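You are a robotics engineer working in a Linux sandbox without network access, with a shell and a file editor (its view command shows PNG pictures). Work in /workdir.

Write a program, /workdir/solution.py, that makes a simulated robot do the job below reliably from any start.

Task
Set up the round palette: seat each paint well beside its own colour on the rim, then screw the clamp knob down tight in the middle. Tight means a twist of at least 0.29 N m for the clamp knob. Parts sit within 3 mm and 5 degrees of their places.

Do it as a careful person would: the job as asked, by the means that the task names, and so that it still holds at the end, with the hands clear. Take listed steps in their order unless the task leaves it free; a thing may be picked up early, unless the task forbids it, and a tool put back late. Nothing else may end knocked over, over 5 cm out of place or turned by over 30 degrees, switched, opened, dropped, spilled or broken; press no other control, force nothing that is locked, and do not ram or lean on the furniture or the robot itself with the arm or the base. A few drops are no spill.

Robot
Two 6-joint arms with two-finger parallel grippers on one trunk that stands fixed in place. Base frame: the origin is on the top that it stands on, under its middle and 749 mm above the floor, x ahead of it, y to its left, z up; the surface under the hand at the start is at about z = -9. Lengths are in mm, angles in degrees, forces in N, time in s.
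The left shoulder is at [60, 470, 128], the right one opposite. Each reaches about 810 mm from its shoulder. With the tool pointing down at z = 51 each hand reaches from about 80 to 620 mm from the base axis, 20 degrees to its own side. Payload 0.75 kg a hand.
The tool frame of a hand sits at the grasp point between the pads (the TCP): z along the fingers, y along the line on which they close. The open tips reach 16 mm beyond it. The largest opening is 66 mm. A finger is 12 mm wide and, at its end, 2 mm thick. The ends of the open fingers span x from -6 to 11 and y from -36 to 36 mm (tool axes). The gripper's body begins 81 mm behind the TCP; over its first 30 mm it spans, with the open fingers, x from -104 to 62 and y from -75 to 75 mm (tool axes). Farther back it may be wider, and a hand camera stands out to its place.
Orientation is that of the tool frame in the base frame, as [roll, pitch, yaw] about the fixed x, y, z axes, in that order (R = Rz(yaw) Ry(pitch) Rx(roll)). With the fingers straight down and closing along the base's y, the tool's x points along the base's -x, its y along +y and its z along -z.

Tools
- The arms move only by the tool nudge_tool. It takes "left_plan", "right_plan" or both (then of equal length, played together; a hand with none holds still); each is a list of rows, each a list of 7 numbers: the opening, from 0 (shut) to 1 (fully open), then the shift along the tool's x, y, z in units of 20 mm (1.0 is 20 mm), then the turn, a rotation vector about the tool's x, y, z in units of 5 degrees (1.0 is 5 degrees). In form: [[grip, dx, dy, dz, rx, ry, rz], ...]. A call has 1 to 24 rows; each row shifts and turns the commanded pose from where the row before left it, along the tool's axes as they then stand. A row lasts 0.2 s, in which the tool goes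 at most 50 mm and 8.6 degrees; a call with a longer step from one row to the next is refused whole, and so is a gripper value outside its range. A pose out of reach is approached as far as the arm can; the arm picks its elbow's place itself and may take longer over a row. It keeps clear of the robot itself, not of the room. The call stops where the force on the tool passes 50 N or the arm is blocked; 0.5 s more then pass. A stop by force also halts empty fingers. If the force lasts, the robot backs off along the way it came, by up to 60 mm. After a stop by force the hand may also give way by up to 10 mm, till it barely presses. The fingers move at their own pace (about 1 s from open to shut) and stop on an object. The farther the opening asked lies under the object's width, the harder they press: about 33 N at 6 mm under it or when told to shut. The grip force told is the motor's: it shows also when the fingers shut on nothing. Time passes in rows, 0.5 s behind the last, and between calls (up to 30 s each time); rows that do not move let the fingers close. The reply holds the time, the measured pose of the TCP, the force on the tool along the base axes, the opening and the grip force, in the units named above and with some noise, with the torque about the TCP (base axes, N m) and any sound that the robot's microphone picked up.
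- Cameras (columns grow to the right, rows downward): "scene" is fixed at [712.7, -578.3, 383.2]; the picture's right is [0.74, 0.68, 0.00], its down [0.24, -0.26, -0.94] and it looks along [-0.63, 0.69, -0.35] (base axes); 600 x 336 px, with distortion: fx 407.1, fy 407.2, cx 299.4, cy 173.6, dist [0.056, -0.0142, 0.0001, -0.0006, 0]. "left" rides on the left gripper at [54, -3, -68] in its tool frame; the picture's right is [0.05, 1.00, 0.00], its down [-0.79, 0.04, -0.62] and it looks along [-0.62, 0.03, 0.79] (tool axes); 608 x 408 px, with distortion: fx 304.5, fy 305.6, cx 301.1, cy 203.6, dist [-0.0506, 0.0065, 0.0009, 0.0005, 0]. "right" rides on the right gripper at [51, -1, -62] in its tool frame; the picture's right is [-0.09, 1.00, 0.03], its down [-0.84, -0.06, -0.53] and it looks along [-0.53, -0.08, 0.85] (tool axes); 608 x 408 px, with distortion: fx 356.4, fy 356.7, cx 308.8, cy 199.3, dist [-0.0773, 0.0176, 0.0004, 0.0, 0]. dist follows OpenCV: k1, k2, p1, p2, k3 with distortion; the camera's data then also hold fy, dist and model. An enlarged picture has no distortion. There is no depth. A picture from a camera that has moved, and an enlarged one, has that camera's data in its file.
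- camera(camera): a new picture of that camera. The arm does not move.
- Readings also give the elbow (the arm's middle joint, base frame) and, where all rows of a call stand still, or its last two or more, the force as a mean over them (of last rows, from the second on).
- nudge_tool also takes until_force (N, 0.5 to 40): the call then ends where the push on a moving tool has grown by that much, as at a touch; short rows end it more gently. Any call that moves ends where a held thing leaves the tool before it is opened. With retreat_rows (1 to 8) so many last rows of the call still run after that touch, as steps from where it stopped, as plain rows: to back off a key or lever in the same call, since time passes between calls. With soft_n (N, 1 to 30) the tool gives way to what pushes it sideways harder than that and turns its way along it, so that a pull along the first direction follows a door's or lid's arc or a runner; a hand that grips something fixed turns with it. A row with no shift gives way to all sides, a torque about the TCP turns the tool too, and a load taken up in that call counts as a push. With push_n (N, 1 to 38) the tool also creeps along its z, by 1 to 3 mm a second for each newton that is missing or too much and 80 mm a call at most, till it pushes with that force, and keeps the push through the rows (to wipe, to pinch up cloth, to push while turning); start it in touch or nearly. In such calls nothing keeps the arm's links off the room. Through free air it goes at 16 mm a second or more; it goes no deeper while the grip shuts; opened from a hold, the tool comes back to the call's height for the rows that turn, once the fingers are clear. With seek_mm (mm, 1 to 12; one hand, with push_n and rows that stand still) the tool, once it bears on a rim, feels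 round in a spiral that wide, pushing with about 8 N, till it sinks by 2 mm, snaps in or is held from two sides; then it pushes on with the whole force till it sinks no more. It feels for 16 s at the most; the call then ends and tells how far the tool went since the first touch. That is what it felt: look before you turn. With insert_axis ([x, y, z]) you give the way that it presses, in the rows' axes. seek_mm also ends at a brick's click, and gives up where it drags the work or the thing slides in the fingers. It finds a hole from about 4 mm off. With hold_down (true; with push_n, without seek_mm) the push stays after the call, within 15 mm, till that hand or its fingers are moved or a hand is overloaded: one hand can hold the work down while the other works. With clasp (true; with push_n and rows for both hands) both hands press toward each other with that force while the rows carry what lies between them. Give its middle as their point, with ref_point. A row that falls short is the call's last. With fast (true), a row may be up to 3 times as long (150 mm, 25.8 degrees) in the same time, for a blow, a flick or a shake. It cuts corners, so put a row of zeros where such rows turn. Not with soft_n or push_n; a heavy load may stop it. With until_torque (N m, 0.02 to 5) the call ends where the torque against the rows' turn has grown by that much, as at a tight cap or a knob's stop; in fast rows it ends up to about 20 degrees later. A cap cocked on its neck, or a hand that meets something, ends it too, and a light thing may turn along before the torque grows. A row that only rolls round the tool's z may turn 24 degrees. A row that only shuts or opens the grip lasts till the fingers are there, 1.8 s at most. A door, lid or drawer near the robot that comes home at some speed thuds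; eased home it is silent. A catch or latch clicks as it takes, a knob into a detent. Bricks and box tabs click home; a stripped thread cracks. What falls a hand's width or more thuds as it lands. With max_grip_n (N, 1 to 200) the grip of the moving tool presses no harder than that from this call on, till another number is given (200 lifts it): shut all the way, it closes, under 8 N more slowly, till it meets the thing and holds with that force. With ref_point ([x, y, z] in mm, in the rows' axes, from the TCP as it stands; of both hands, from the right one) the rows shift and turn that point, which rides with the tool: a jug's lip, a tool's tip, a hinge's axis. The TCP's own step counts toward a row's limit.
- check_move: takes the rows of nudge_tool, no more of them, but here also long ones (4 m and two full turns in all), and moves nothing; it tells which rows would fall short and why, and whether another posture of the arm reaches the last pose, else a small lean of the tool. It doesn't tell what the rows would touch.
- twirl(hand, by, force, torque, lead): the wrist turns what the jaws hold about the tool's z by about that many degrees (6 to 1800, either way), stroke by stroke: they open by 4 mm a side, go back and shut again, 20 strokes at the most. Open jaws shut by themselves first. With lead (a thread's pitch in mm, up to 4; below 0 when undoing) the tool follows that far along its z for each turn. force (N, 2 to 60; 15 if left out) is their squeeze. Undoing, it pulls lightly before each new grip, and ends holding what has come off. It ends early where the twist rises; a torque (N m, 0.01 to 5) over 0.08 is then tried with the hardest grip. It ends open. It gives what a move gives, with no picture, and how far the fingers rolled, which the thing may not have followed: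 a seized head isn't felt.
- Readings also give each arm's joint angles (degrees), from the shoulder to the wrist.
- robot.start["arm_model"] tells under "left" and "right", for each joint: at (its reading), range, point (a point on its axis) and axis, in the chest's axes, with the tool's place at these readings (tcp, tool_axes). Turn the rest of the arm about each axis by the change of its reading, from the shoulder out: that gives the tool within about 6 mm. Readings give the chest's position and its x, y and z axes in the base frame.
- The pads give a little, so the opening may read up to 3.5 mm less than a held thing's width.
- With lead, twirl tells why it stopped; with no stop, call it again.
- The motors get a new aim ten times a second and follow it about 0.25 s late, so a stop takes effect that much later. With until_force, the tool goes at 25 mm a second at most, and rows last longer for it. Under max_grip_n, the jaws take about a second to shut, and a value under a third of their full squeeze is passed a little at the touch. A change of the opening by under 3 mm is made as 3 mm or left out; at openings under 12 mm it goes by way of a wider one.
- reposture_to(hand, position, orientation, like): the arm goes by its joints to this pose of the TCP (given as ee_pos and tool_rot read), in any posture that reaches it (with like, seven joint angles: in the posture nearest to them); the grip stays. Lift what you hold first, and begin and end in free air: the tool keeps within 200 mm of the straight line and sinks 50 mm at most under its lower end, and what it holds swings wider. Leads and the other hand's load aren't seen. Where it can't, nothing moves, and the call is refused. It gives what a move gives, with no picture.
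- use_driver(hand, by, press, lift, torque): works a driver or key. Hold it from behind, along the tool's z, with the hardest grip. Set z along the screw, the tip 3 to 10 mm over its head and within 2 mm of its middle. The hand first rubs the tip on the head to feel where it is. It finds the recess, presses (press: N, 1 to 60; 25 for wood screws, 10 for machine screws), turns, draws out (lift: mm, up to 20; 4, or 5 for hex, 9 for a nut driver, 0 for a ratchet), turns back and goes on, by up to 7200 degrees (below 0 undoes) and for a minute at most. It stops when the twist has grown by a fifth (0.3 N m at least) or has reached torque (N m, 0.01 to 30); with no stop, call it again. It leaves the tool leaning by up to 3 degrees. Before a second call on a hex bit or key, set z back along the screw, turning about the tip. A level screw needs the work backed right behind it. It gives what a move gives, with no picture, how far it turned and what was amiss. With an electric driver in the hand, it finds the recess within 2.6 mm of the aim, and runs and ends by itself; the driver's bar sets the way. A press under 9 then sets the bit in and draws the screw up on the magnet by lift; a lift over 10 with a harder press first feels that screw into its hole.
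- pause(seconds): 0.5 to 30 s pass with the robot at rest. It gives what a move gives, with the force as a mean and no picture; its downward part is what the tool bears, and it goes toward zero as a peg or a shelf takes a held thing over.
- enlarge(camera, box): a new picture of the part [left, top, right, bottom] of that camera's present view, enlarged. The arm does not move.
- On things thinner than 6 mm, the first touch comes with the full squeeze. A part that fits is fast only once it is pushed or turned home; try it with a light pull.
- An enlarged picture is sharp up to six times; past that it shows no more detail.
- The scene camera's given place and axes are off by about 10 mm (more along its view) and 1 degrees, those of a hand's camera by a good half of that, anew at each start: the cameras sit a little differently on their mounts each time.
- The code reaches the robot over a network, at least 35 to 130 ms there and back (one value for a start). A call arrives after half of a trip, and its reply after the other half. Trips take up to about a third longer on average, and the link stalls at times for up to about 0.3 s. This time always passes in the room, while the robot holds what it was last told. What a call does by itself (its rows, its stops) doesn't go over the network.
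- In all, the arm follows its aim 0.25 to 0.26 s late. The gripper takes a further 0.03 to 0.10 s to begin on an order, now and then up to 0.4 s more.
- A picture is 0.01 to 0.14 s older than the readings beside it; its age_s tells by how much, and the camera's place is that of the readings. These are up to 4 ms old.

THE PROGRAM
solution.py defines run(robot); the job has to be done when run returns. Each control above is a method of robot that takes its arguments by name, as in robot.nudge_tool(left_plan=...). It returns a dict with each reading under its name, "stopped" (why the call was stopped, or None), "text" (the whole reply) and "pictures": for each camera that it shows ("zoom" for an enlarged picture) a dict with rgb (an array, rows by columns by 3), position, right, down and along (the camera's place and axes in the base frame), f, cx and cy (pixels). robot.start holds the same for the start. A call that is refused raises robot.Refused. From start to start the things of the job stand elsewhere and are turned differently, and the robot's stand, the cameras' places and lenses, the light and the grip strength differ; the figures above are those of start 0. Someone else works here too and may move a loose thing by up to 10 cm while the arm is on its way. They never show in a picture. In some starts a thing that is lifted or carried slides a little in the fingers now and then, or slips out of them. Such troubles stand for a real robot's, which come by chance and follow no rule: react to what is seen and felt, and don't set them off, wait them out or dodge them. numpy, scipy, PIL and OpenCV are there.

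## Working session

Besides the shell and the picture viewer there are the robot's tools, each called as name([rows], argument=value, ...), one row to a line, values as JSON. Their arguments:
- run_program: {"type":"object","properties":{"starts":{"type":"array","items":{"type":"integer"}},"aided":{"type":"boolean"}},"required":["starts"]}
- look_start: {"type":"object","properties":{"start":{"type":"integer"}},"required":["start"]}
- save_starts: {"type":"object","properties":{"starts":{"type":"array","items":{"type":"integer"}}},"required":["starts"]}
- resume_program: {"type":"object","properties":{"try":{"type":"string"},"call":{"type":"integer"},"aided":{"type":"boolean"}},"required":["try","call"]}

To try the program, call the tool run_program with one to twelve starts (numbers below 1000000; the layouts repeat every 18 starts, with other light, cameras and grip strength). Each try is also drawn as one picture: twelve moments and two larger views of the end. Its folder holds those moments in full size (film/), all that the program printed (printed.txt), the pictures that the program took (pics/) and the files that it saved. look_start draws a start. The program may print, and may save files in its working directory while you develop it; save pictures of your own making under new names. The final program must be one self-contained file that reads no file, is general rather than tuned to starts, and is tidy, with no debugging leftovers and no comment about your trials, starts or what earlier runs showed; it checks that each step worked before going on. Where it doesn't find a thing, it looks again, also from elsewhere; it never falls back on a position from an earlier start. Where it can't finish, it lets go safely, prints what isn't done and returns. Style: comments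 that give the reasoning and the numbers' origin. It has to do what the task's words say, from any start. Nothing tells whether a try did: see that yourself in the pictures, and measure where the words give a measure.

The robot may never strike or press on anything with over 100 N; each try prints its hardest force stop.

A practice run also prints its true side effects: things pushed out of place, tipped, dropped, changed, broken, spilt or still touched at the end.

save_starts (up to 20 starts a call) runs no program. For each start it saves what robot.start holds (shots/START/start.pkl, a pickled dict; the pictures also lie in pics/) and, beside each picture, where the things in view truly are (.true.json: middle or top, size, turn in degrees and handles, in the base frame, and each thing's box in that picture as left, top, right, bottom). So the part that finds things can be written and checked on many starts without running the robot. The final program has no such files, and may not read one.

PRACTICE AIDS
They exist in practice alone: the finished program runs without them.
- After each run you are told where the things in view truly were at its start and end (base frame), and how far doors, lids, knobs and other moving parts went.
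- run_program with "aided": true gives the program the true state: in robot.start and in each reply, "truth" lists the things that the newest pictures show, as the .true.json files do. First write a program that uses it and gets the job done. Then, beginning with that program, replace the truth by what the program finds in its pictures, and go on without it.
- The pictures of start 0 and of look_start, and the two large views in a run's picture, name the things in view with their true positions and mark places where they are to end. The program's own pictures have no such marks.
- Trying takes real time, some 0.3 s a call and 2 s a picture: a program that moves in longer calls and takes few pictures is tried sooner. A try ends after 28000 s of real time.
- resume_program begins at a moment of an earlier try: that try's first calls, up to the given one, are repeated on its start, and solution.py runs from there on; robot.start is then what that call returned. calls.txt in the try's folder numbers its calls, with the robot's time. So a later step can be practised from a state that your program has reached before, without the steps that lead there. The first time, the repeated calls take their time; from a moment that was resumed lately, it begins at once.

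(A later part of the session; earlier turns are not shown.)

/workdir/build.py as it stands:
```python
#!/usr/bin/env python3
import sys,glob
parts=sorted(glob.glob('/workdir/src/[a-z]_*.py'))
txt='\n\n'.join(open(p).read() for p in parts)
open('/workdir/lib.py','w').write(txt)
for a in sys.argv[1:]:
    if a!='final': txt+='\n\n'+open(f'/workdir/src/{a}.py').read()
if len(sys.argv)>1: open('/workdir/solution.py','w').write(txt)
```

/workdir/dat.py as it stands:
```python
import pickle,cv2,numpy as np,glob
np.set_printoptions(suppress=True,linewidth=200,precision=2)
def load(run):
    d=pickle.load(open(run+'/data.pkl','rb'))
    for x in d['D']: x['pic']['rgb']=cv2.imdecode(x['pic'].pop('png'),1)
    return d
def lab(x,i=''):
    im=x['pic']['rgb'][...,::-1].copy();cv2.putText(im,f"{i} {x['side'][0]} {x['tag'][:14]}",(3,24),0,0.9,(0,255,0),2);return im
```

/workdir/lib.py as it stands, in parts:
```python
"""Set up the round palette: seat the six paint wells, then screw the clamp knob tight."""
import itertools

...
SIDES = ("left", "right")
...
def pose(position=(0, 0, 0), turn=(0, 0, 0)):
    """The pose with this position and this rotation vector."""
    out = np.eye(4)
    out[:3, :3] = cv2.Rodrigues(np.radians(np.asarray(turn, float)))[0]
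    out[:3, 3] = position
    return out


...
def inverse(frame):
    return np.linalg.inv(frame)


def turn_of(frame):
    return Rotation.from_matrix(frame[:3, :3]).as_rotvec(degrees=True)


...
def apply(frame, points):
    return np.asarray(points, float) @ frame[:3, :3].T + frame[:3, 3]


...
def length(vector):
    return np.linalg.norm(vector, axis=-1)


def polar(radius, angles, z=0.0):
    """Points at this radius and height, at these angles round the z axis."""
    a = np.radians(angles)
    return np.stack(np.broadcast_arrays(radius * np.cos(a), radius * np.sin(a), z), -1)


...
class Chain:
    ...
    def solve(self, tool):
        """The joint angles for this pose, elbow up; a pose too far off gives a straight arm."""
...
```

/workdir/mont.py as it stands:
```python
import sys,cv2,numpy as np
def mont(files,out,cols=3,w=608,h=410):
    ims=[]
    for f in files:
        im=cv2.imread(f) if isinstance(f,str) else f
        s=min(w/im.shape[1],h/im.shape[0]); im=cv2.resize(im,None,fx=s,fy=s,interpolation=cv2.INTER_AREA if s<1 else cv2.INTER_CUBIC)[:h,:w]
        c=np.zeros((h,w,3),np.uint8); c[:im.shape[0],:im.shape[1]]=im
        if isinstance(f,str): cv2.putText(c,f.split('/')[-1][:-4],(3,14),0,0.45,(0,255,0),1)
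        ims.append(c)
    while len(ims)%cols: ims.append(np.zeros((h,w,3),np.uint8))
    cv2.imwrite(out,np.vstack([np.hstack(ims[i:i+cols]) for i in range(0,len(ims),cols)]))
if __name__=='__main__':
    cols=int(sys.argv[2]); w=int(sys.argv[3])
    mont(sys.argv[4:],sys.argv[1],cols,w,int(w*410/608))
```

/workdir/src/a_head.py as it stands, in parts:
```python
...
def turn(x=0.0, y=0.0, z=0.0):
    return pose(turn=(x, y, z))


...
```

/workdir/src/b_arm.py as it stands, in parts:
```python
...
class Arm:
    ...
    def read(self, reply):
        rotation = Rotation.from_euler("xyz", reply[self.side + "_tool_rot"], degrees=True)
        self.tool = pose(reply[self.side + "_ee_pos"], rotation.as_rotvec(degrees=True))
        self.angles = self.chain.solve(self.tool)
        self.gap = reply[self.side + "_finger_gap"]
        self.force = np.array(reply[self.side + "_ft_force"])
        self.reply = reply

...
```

View /workdir/pics/m.png

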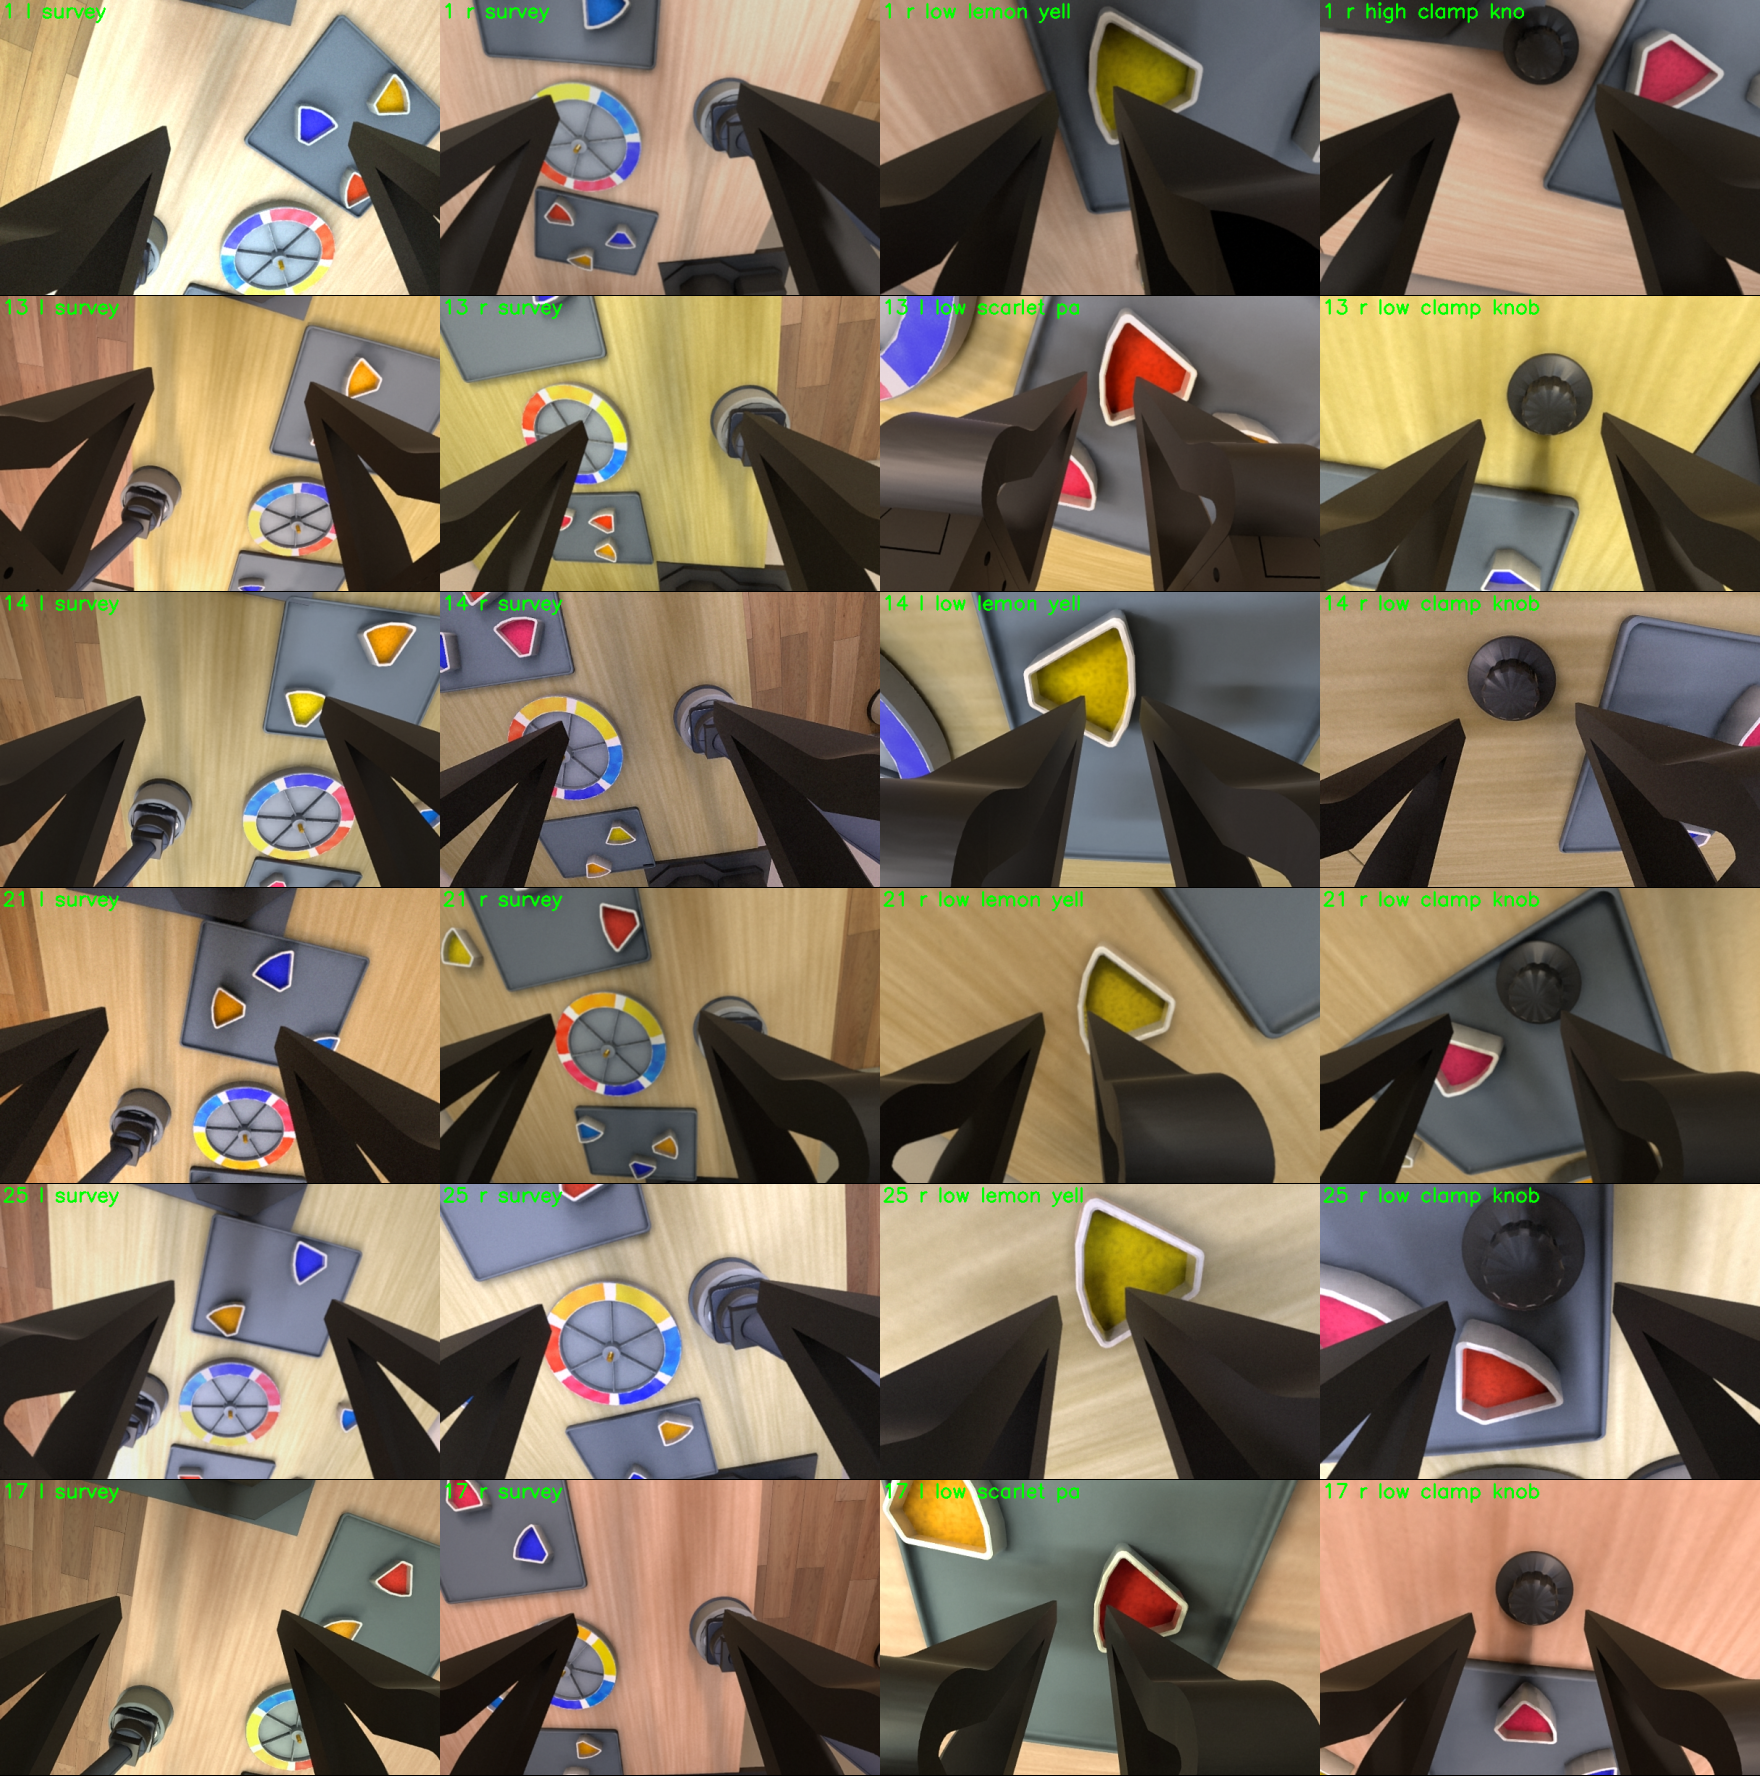

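```bash
cd /workdir; cat >> dat.py <<'E'
RUNS=['runs/006_start0']+sorted(glob.glob('runs/008_*'))
E
cat > fing.py <<'E'
from dat import *
from lib import *
import mont
def cam(p):
    T=np.eye(4);T[:3,:3]=Rotation.from_matrix(np.array([p['right'],p['down'],p['along']]).T).as_matrix();T[:3,3]=p['position'];return T
def und(p,uv): return cv2.undistortPoints(np.array(uv,float).reshape(-1,1,2),np.array([[p['f'],0,p['cx']],[0,p['fy'],p['cy']],[0,0,1]]),np.array(p['dist'])).reshape(-1,2)
O=[];ims=[];MT=[]
for r in RUNS:
    D=load(r)['D']
    for h in SIDES:
        Ms=[inverse(x['tool'])@cam(x['pic']) for x in D if x['side']==h]
        M=Ms[0];print(r[-7:],h,np.mean([m[:3,3] for m in Ms],0),np.std([m[:3,3] for m in Ms],0),np.std([turn_of(inverse(M)@m) for m in Ms],0),[x['gap'] for x in D if x['side']==h and x['tag']=='fingers'])
        MT.append(M)
        for x in D:
            if x['side']!=h or x['tag']!='fingers' or x['gap']<10: continue
            p=x['pic'];V=cv2.resize(p['rgb'].astype(np.float32).max(2),None,fx=4,fy=4,interpolation=cv2.INTER_CUBIC)
            th,_=cv2.threshold(p['rgb'].max(2),0,255,cv2.THRESH_OTSU)
            n,L,S,C=cv2.connectedComponentsWithStats((V<th).astype(np.uint8))
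            ids=[i for i in range(1,n) if S[i,4]>16*12000 and S[i,1]>200]
            if len(ids)!=2: print('skip');continue
            for sg,i in zip((-1,1),sorted(ids,key=lambda i:C[i,0])):
                c=max(cv2.findContours((L==i).astype(np.uint8),cv2.RETR_EXTERNAL,cv2.CHAIN_APPROX_NONE)[0],key=len)[:,0]
                k=np.argmin(c[:,1]+sg*0.5*c[:,0]);c=np.roll(c,-k,0);c=(c+0.5)/4-0.5
                a,b=(c[:900],c[::-1][:900]) if sg<0 else (c[::-1][:900],c[:900])
                sc=p['f']/330
                def line(q,lo,hi):
                    d=length(q-c[0]);q=und(p,q[(d>lo*sc)&(d<hi*sc)]);m=q.mean(0);u=np.linalg.svd(q-m)[2];t=(q-m)@u[0];return np.array([m+u[0]*t.min(),m+u[0]*t.max()]),np.abs((q-m)@u[1]).max()*p['f']
                ls=[line(a,6,70),line(b,4,16),line(b,45,110)]
                if max(l[1] for l in ls)<1.0: O.append((len(MT)-1,sg,x['gap'],[l[0] for l in ls]))
print(len(O))
def res(v):
    A,B=v[:3],v[3:6];Cc=A+[v[6],v[7],-20];Dd=B+[v[8],v[9],-20];E=v[11:].reshape(-1,6);out=[]
    Fr=[inverse(pose(e[:3])@m@pose(turn=e[3:])) for m,e in zip(MT,E)]
    for i,sg,g,ls in O:
        P=apply(Fr[i],(np.array([Cc,A,B,Dd])+[0,g/2*v[10],0])*[1,sg,1]);P=P[:,:2]/P[:,2:]
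        for k in range(3):
            t=P[k+1]-P[k];t/=length(t);out+=list((ls[k]-P[k])@[-t[1],t[0]]*330/0.4)
    return np.r_[out,(E/[3,3,3,.4,.4,.4]).ravel(),(v[10]-1)/0.0001]
s=least_squares(res,np.r_[5,0,16,-5,0,16,8,8,-8,0,1,np.zeros(6*len(MT))],loss='soft_l1')
print(s.x[:11],np.std(s.fun[:len(O)*6])*0.4);print(s.x[11:].reshape(-1,6));print(np.sqrt(np.diag(np.linalg.inv(s.jac.T@s.jac)))[:17])
E
python3 fing.py
```

```text
_start0 left [ 54.46  -2.72 -68.05] [0.17 0.2  0.22] [0.07 0.08 0.06] [65.9, 0.0, 40.0, 20.0]
_start0 right [ 51.41  -1.27 -61.92] [0.15 0.21 0.21] [0.07 0.07 0.08] [65.9, 0.0, 40.0, 20.0]
_start1 left [ 50.7   -5.37 -64.43] [0.21 0.21 0.18] [0.07 0.05 0.07] [66.0, 0.0, 40.0, 20.0]
_start1 right [ 43.85   8.38 -63.8 ] [0.25 0.22 0.19] [0.07 0.06 0.05] [66.0, 0.0, 40.0, 20.0]
start13 left [ 49.72  -1.78 -66.04] [0.22 0.16 0.16] [0.12 0.1  0.07] [65.9, 0.0, 40.0, 20.0]
start13 right [ 56.83   4.82 -67.93] [0.26 0.17 0.23] [0.12 0.1  0.07] [65.9, 0.0, 40.0, 20.0]
start14 left [ 45.09   1.14 -63.29] [0.25 0.21 0.29] [0.09 0.08 0.06] [66.0, 0.0, 40.0, 19.9]
start14 right [ 54.39   6.59 -66.57] [0.29 0.23 0.31] [0.1  0.05 0.07] [66.0, 0.0, 40.0, 19.9]
start17 left [ 51.64   0.84 -66.54] [0.25 0.15 0.22] [0.08 0.06 0.04] [66.0, 0.0, 40.1, 19.9]
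start17 right [ 50.12   6.22 -66.02] [0.16 0.17 0.2 ] [0.06 0.04 0.05] [66.0, 0.0, 40.1, 19.9]
start21 left [ 53.98   2.07 -64.54] [0.32 0.42 0.37] [0.14 0.11 0.18] [66.0, 0.0, 40.0, 20.0]
start21 right [ 47.6    9.68 -65.86] [0.2  0.26 0.29] [0.08 0.05 0.05] [66.0, 0.0, 40.0, 20.0]
skip
skip
skip
start25 left [ 48.61  -4.94 -67.35] [0.23 0.2  0.29] [0.06 0.06 0.05] [66.0, 0.0, 40.0, 19.9]
start25 right [ 50.22  -2.25 -64.27] [0.46 0.27 0.24] [0.06 0.07 0.09] [66.0, 0.0, 40.0, 19.9]
start34 left [ 48.18  -2.16 -62.92] [0.31 0.18 0.21] [0.07 0.07 0.05] [66.1, 0.0, 40.0, 20.0]
start34 right [ 51.05   6.08 -61.99] [0.18 0.16 0.21] [0.06 0.05 0.06] [66.1, 0.0, 40.0, 20.0]
_start9 left [ 46.68   2.46 -66.67] [0.23 0.16 0.19] [0.11 0.08 0.05] [65.9, 0.0, 40.0, 19.8]
skip
_start9 right [ 45.62   0.97 -65.31] [0.22 0.19 0.34] [0.08 0.05 0.06] [65.9, 0.0, 40.0, 19.8]
skip
96
[10.28  0.09 17.9  -0.13 -0.02 19.31  3.23 10.57 -7.14  1.93  1.  ] 17.988326279724898
[[  2.     1.31  -0.97   0.11   0.04   0.  ]
 [ -3.43  -0.56   5.39  -0.24  -0.25   0.3 ]
 [  6.52  -2.67  -1.34  -0.48   0.21   0.16]
 [ -2.2    1.71   8.26   0.08  -0.57   0.01]
 [  1.19  -0.41  -9.57   0.32   0.77   0.05]
 [  0.74   2.69   7.41  -1.08   0.06   0.75]
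 [  3.28  -5.45  -1.76  -0.12   0.17   0.13]
 [ -7.81   4.25   0.81  -0.01  -0.28  -0.02]
 [  2.52   0.63  -7.44   0.01   0.57  -0.09]
 [  4.64   3.13  -2.96  -0.48  -0.3   -0.22]
 [ -4.7    1.51   5.71   0.32   0.27  -0.42]
 [  0.    -0.    -0.     0.     0.    -0.  ]
 [ -0.62  -8.66  -1.24   0.42   0.23   0.55]
 [-13.44   3.63  12.06   0.31  -0.05   0.24]
 [  5.38  -1.49  -0.57  -0.13   0.08  -0.18]
 [ -1.48  -4.11  -3.54  -0.12  -0.09   0.03]
 [ -4.47  -4.51  -0.62   0.1    0.31  -0.27]
 [  1.33  -3.83   1.65   0.14  -0.18   0.28]]
[1.15 0.04 1.1  1.15 0.03 1.11 0.09 0.18 0.14 0.05 0.   1.16 0.36 1.11 0.23 0.2  0.06]
```

```bash
cd /workdir; cat > src/c_view.py <<'E'
# ------------------------------------------------------------------------------------------
# Pictures, and fitting a shape's edges to them
# ------------------------------------------------------------------------------------------

BRIGHT, WHITE, VIVID = range(3)     # picture layers: greatest channel, least channel, saturation


class Edges:
    """Sample points on a shape's edges, in its own frame.

    The layer falls off in the direction `across`. With a width, the point lies in the middle of
    a strip that wide, and the layer falls off on both sides.
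    """

    FIELDS = ("points", "along", "across", "layer", "width")

    def __init__(self, points, along, across, layer, width=0.0):
        self.points = np.asarray(points, float)
        self.along = np.broadcast_to(along, self.points.shape)
        self.across = np.broadcast_to(across, self.points.shape)
        self.layer = np.broadcast_to(layer, len(self.points))
        self.width = np.broadcast_to(width, len(self.points))

    def __add__(self, other):
        return Edges(*(np.concatenate([getattr(self, f), getattr(other, f)]) for f in self.FIELDS))

    def __getitem__(self, which):
        return Edges(*(getattr(self, f)[which] for f in self.FIELDS))

    @staticmethod
    def circle(radius, z, angles, layer, outward=1):
        return Edges(polar(radius, angles, z), polar(1, angles + 90), polar(outward, angles), layer)

    @staticmethod
    def line(start, end, count, layer, width=0.0, across=None):
        start, end = np.asarray(start, float), np.asarray(end, float)
        along = (end - start) / length(end - start)
        points = start + np.outer((np.arange(count) + 0.5) / count, end - start)
        return Edges(points, along, np.cross(along, [0, 0, 1]) if across is None else across, layer, width)


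class View:
    """A hand camera's picture, with the camera's pose and a mask of what is not hidden."""

    def __init__(self, picture, frame):
        self.frame = frame
        self.focal = np.array([picture["f"], picture.get("fy", picture["f"])])
        self.middle = np.array([picture["cx"], picture["cy"]])
        self.distortion = picture.get("dist", np.zeros(5))
        self.rgb = cv2.GaussianBlur(picture["rgb"].astype(np.float32), (0, 0), 0.7)
        most, least = self.rgb.max(2), self.rgb.min(2)
        # Logarithms make a contrast the same in light and shade; the offset tames the grain.
        self.layers = np.dstack([np.log(most + 20), np.log(least + 40), (most - least) / (most + 20)])
        self.clear = np.ones(most.shape, np.uint8)

    def project(self, points):
        p = apply(inverse(self.frame), points)
        xy = p[..., :2] / np.maximum(p[..., 2:], 1.0)
        x, y = xy[..., 0], xy[..., 1]
        k1, k2, p1, p2, k3 = self.distortion
        r2 = np.minimum(x * x + y * y, 2.5)     # the lens model holds within the picture only
        radial = 1 + r2 * (k1 + r2 * (k2 + r2 * k3))
        bent = np.stack([x * radial + 2 * p1 * x * y + p2 * (r2 + 2 * x * x),
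                         y * radial + 2 * p2 * x * y + p1 * (r2 + 2 * y * y)], -1)
        return np.clip(bent * self.focal + self.middle, -5000, 5000)

    def sample(self, image, points):
        """The image's values where an array of points (rows x columns x 3) shows; 0 outside."""
        return cv2.remap(image, self.project(points).astype(np.float32), None, cv2.INTER_LINEAR)

    def without(self, *bodies, margin=3):
        """A copy of this view in which whatever lies behind these convex bodies counts as hidden."""
        other = copy.copy(self)
        other.clear = self.clear.copy()
        for corners in bodies:
            hull = cv2.convexHull(np.round(self.project(corners)).astype(np.int32))
            cv2.fillConvexPoly(other.clear, hull, 0)
            cv2.polylines(other.clear, [hull], True, 0, 2 * margin)
        return other

    def pixel_size(self, point):
        return length(np.asarray(point) - self.frame[:3, 3]) / self.focal[0]

    def contrast(self, edges, frame, offsets, blur):
        """Each edge's contrast at these offsets across it, and whether that spot can be seen."""
        half = edges.width[:, None] / 2
        rows = np.arange(len(half))

        def spots(more):
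            return apply(frame, edges.points[:, None] + edges.across[:, None] * (offsets + more)[..., None])

        def value(more):
            return self.sample(self.layers, spots(more))[rows, :, edges.layer]

        inner = np.where(half > 0, np.maximum(half - blur, 0), -blur)
        fall, rise = value(inner) - value(half + blur), value(-inner) - value(-half - blur)
        strip = np.sqrt(np.maximum(fall, 0) * np.maximum(rise, 0))
        clear = self.clear.astype(np.float32)
        seen = np.minimum(self.sample(clear, spots(half + blur)), self.sample(clear, spots(-half - blur))) > 0.99
        return np.where(half > 0, strip, fall) * seen, seen

    def match(self, edges, frame, reach):
        """Seek each edge within reach (mm). Gives those found, their pixels, and how many showed."""
        pixel = self.pixel_size(apply(frame, edges.points.mean(0)))
        reach = max(reach, 2.5 * pixel)
        steps = int(min(reach / (0.5 * pixel), 24))
        offsets = np.linspace(-reach, reach, 2 * steps + 1)
        contrast, seen = self.contrast(edges, frame, offsets, max(1.2 * pixel, reach / steps))
        inside = contrast[:, 1:-1]
        peaks = (inside >= contrast[:, :-2]) & (inside > contrast[:, 2:]) & seen[:, :-2] & seen[:, 2:]
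        best = 1 + np.argmax(peaks * inside * (1 - 0.6 * (offsets[1:-1] / reach) ** 2), axis=1)
        rows = np.arange(len(best))
        before, top, after = (contrast[rows, best + k] for k in (-1, 0, 1))
        found = peaks[rows, best - 1] & (top > 0.045) & seen[:, steps]      # grain stays under 0.045
        exact = offsets[best] + reach / steps * (after - before) / np.maximum(4 * top - 2 * before - 2 * after, 1e-6)
        pixels = self.project(apply(frame, edges.points + edges.across * exact[:, None]))
        return edges[found], pixels[found], int(seen[:, steps].sum())

    def misses(self, edges, frame, pixels):
        """How many pixels the edges lie beside where they were found."""
        at = self.project(apply(frame, edges.points))
        along = self.project(apply(frame, edges.points + edges.along)) - at
        off = pixels - at
        return (along[:, 0] * off[:, 1] - along[:, 1] * off[:, 0]) / (length(along) + 1e-9)

    def fit(self, edges, guess, spread, reaches=(6, 4, 2.5, 1.5, 1.2)):
        """The pose near the guess at which the edges lie on the picture's.

        `spread` is how far off the guess may be: shifts and turns along its own x, y and z.
        """
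        spread = np.asarray(spread, float)
        change = np.zeros(6)

        def placed(v):
            return guess @ pose((v * spread)[:3], (v * spread)[3:])

        for reach in reaches:
            found, pixels, shown = self.match(edges, placed(change), reach)
            if len(pixels) < 8:
                return Fit(guess, 0.0, shown / len(edges.points))
            pixel = self.pixel_size(apply(placed(change), found.points.mean(0)))
            for tolerance in np.maximum(np.array([0.5, 0.25, 0.2]) * reach / pixel, 0.7):
                miss = self.misses(found, placed(change), pixels)
                slope = np.stack([self.misses(found, placed(change + 0.01 * e), pixels) - miss
                                  for e in np.eye(6)], 1) / 0.01
                weighted = slope.T / (1 + (miss / tolerance) ** 2)
                change -= np.linalg.solve(weighted @ slope + np.eye(6), weighted @ miss + change)
        close = np.abs(self.misses(found, placed(change), pixels)) < max(1.0, 0.6 / pixel)
        return Fit(placed(change), close.sum() / max(shown, 1), shown / len(edges.points))


# support: the part of the edges in sight that were found; shown: the part that was in sight
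Fit = collections.namedtuple("Fit", "frame support shown")
E
sed -i 's/^import itertools/import collections\nimport copy\nimport itertools/' src/a_head.py; ./build.py
cat >> dat.py <<'E'
from lib import *
import mont
def cam(p):
    T=np.eye(4);T[:3,:3]=Rotation.from_matrix(np.array([p['right'],p['down'],p['along']]).T).as_matrix();T[:3,3]=p['position'];return T
def draw(v,pts,im=None,col=(0,255,0),z=1):
    if im is None: im=cv2.resize(v.rgb[...,::-1].astype(np.uint8),None,fx=z,fy=z,interpolation=cv2.INTER_CUBIC)
    for u in v.project(pts).reshape(-1,2): cv2.circle(im,tuple(np.round(((u+.5)*z-.5)*8).astype(int)),10,col,-1,cv2.LINE_AA,3)
    return im
def pic(path):
    import json
    p=json.load(open(path+'.json'));p['rgb']=cv2.imread(path+'.png')[...,::-1];return p
E
cat > geo0.py <<'E'
from dat import *
# rough shape numbers from hand-picked pixels in the enlarged scene pictures of start 0
p=pic('runs/003_start0/pics/013_zoom');v=View(p,cam(p));s=187/190
a=np.arange(0,360,3.)
E=Edges.circle(71*s,0,a,BRIGHT,-1)+Edges.circle(94*s,0,a,VIVID)
def hit(v,u,F,z=0):
    C=inverse(F)@v.frame;d=C[:3,:3]@np.r_[(np.array(u)-v.middle)/v.focal,1];return C[:3,3]+d*(z-C[2,3])/d[2]
c=hit(v,(292,130),np.eye(4),11)
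f=v.fit(E,pose(c,(0,0,-6)),[20,20,20,1,1,.1],(8,6,4,2,1,1));print(f);F=f.frame
im=draw(v,apply(F,E.points),z=2)
for z in range(-30,35,5): im=draw(v,apply(F,[[0,0,z*s]]),im,(0,0,255) if z else (255,255,255),2)
for z in range(-25,5,5):
    for r,an in ((95,-48),(71,90),(71,150),(71,210)): im=draw(v,apply(F,polar(r*s,an,z*s)),im,(0,0,255),2)
p=pic('runs/003_start0/pics/016_zoom');v2=View(p,cam(p))
c=hit(v2,(185,204),np.eye(4),1);K=pose(c)
im2=draw(v2,apply(K,polar(25.8*s,a[::2])),z=2)
for z in range(-5,30,5): im2=draw(v2,apply(K,polar(15*s,np.array([-35,55,-125]),z*s)),im2,(0,0,255),2)
c=hit(v2,(370,183),np.eye(4),19)
for z in range(-20,5,5): im2=draw(v2,c+[0,0,z*s],im2,(0,0,255),2)
c=hit(v2,(440,188),np.eye(4),19)
for z in range(-20,5,5): im2=draw(v2,c+[0,0,z*s],im2,(0,0,255),2)
cv2.imwrite('pics/m.png',np.vstack([im[60:620],im2[200:]]))
E
python3 geo0.py
```

```text
Fit(frame=array([[  0.99,   0.1 ,  -0.01, 272.21],
       [ -0.1 ,   0.99,   0.  ,  28.41],
       [  0.01,  -0.  ,   1.  ,   8.82],
       [  0.  ,   0.  ,   0.  ,   1.  ]]), support=np.float64(0.8083333333333333), shown=1.0)
```

View /workdir/pics/m.png

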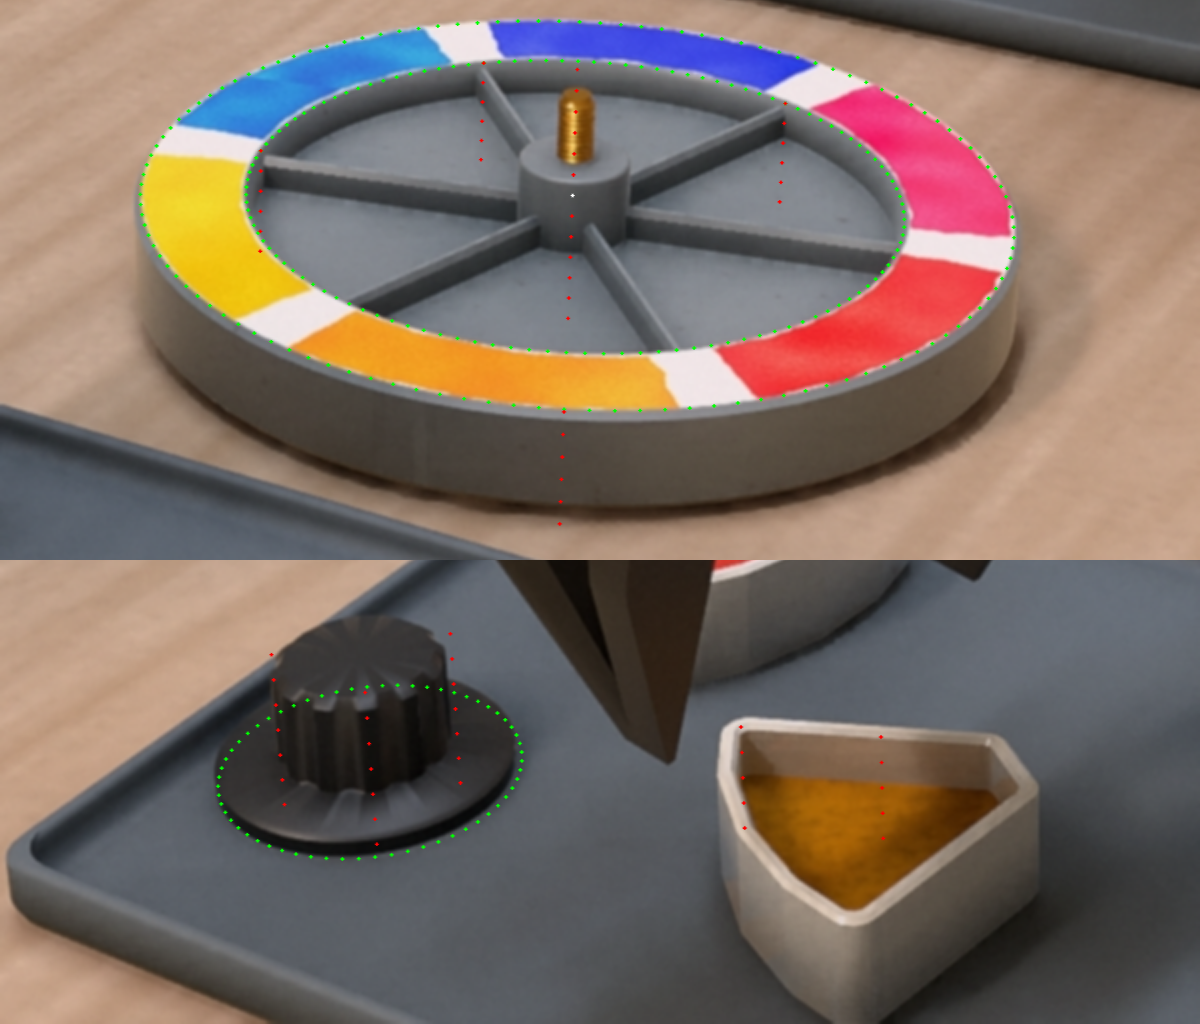

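```bash
cd /workdir
python3 - <<'E'
s=open('src/c_view.py').read()
s=s.replace('''

# support: the part''','''
    def search(self, edges, around, half, yaws, count=1, step=1.5):
        """The best few level poses of a flat shape within half (mm) of a point, by trying all."""
        rim = int(length(edges.points[:, :2]).max() / step) + 2
        inner = int(half / step)
        grid = plan_grid(around, inner + rim, step)
        plan = cv2.GaussianBlur(self.sample(self.layers, grid)[..., edges.layer[0]], (0, 0), 0.6)
        clear = cv2.erode(self.sample(self.clear, grid), np.ones((7, 7), np.uint8))
        size = 2 * inner + 1

        @functools.cache
        def strength(direction):
            down, right = polar(2.0, direction)[:2]
            fall, rise = (plan - cv2.warpAffine(plan, np.array([[1, 0, k * right], [0, 1, k * down]]), None)
                          for k in (-1, 1))
            # The cap makes a whole faint outline count for more than a few strong edges.
            edge = np.clip(np.minimum(fall, rise) if edges.width[0] else fall - rise, 0, 0.2) / 0.2
            return cv2.GaussianBlur(cv2.dilate(edge * clear, np.ones((3, 3), np.uint8)), (0, 0), 0.8)

        scores = np.zeros((len(yaws), size, size), np.float32)
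        for score, yaw in zip(scores, yaws):
            corners = np.round(apply(turn(z=yaw), edges.points)[:, :2] / step).astype(int) + rim
            directions = np.degrees(np.arctan2(edges.across[:, 1], edges.across[:, 0])) + yaw
            for (i, j), direction in zip(corners, np.round(directions / 20) % 18 * 20):
                score += strength(direction)[i:i + size, j:j + size]
        best, found = scores.max(0) / len(edges.points), []
        while len(found) < count and best.max() > 0.25:
            i, j = np.unravel_index(best.argmax(), best.shape)
            found.append(pose(grid[i + rim, j + rim], (0, 0, yaws[scores[:, i, j].argmax()])))
            cv2.circle(best, (int(j), int(i)), int(6 / step), 0, -1)
        return found


def plan_grid(around, half, step):
    """A level grid of points, half steps to each side; rows run along x, columns along y."""
    ticks = np.arange(-half, half + 1) * step
    return np.stack(np.meshgrid(ticks, ticks, [0.0], indexing="ij"), -1)[:, :, 0] + around


# support: the part''')
open('src/c_view.py','w').write(s)
E
sed -i 's/^import copy/import copy\nimport functools/' src/a_head.py; ./build.py
cat > geo1.py <<'E'
from dat import *
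import sys
def shapefit(model,p0,views,spread,sig,rounds=3,reaches=(3,2,1.5)):
    p=np.array(p0,float)
    for it in range(rounds):
        H=np.diag(1/np.array(sig,float)**2);g=H@(p-p0);sup=[]
        for w in views:
            v,F,s=w;E=model(p,s);f=v.fit(E,F,spread,reaches);w[1]=F=f.frame;sup.append(f.support)
            if f.support<0.4: continue
            fe,px,_=v.match(E,F,2.0 if it<2 else 1.2)
            idx=[np.argmin(length(E.points-q)+length(E.across-a)+(E.layer!=l)) for q,a,l in zip(fe.points,fe.across,fe.layer)]
            m=v.misses(fe,F,px);W=1/(1+(m/1.0)**2)
            A=np.stack([v.misses(model(p+0.01*e,s)[idx],F,px)-m for e in np.eye(len(p))],1)/0.01
            B=np.stack([v.misses(fe,F@pose(0.01*e[:3],0.01*e[3:]),px)-m for e in np.eye(6)],1)/0.01
            Q=np.diag(W)-(B*W[:,None])@np.linalg.solve(B.T*W@B+np.diag(1/np.array(spread)**2),B.T*W)
            H+=A.T@Q@A;g+=A.T@Q@m
        p-=np.linalg.solve(H,g);print(p,np.percentile(sup,[0,10,50]))
    return p
def pal(p,s):
    a=np.arange(0,360,4.)+2;b=a[np.abs((a+30)%60-30)<23]
    E=Edges.circle(p[0]*s,0,a,BRIGHT,-1)+Edges.circle(p[1]*s,0,b,VIVID)+Edges.circle(p[7]*s,0,b,VIVID,-1)
    for k in range(6): E=E+Edges.line(polar(22*s,30+60*k,p[2]*s),polar(66*s,30+60*k,p[2]*s),10,BRIGHT,p[3]*s)
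    return E+Edges.circle(p[4]*s,p[5]*s,a[::5],BRIGHT)+Edges.circle(p[6]*s,0,a,BRIGHT)
def well(p,s):
    c=np.array([[p[0],-p[1],0],[p[2],-p[3],0],[p[4],-p[5],0],[p[4],p[5],0],[p[2],p[3],0],[p[0],p[1],0]])*s
    E=None
    for a,b in zip(c,np.roll(c,-1,0)):
        u=(b-a)/length(b-a);n=np.cross(u,[0,0,1]);m=int(length(b-a)/2.5)-1
        for k in (1,-1):
            e=Edges.line(a+2.5*u+k*n*p[6]/2*s,b-2.5*u+k*n*p[6]/2*s,m,WHITE,across=k*n);E=e if E is None else E+e
    return E
if __name__=='__main__':
    PV=[];WV=[]
    p0=[70.5,93.5,-2,2,12.2,9,94,71];w0=[-23.5,7,15,30.5,23.5,11,2.6]
    for r in RUNS:
        for x in load(r)['D']:
            t=x['truth']['round palette'];s=t['size'][0]/190;v=View(x['pic'],cam(x['pic']))
            v.clear=cv2.erode((cv2.morphologyEx(v.rgb.max(2),cv2.MORPH_CLOSE,np.ones((15,15)))>62).astype(np.uint8),np.ones((7,7)))
            if x['tag']=='palette':
                f=v.fit(pal(p0,s)[:220],pose(t['centre'],(0,0,t['yaw']+60)),[15,15,15,4,4,4],(20,15,10,6,4,2))
                if f.support>0.5: PV.append([v,f.frame,s])
            if x['tag'].startswith('low') and 'paint' in x['tag']:
                t=x['truth'][x['tag'][4:]];E=well(np.r_[w0[:6],0],s)[::4];E.width=E.width+2.6
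                g=v.search(E,np.r_[t['centre'][:2],t['foot_top_z'][1]],30,np.arange(-10,11,5)+t['yaw']+90)
                if g:
                    f=v.fit(well(w0,s),g[0],[5,5,10,4,4,5])
                    if f.support>0.4: WV.append([v,f.frame,s])
    print(len(PV),len(WV))
    p=shapefit(pal,p0,PV,[15,15,15,4,4,4],[1,1,1,1e-3,1,1,1e-4,1],4)
    w=shapefit(well,w0,WV,[5,5,10,4,4,5],[1e-4,1,1,1,1e-4,1,1],4)
    ims=[]
    for v,F,s in WV[::6][:6]:
        g=apply(F,plan_grid(np.zeros(3),200,0.2*s));im=np.ascontiguousarray(v.sample(v.rgb,g)[...,::-1].astype(np.uint8))
        for q in well(w,1).points: cv2.circle(im,(int(round(q[1]*5+200)),int(round(q[0]*5+200))),1,(0,255,0),-1)
        ims.append(im)
    for v,F,s in PV[1:30:20]:
        g=apply(F,plan_grid(np.array([45,45,0])*s,200,0.3*s));im=np.ascontiguousarray(v.sample(v.rgb,g)[...,::-1].astype(np.uint8))
        for q in np.r_[pal(p,1).points,polar(95,np.arange(0,360,4))]: cv2.circle(im,(int(round((q[1]-45)/.3+200)),int(round((q[0]-45)/.3+200))),1,(0,255,0),-1)
        ims.append(im)
    mont.mont(ims,'pics/m.png',4,401,401)
E
time python3 geo1.py
```

```text
59 48
[71.01 93.35 -1.35  2.   11.88  9.05 94.   72.  ] [0.46 0.59 0.69]
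[71.1  93.31 -1.31  2.   11.81  8.97 94.   72.21] [0.62 0.79 0.91]
[71.12 93.29 -1.29  2.   11.78  8.97 94.   72.27] [0.61 0.81 0.93]
[71.12 93.29 -1.28  2.   11.77  8.98 94.   72.29] [0.62 0.8  0.94]
[-23.5    7.62  15.93  31.05  23.5   11.53   3.25] [0.46 0.51 0.62]
[-23.5    7.62  16.22  30.9   23.5   11.78   3.43] [0.67 0.8  0.91]
[-23.5    7.62  16.36  30.72  23.5   11.97   3.46] [0.66 0.81 0.93]
[-23.5    7.62  16.44  30.59  23.5   12.15   3.47] [0.76 0.85 0.94]
real	0m29.966s
user	0m30.578s
sys	0m0.700s
```

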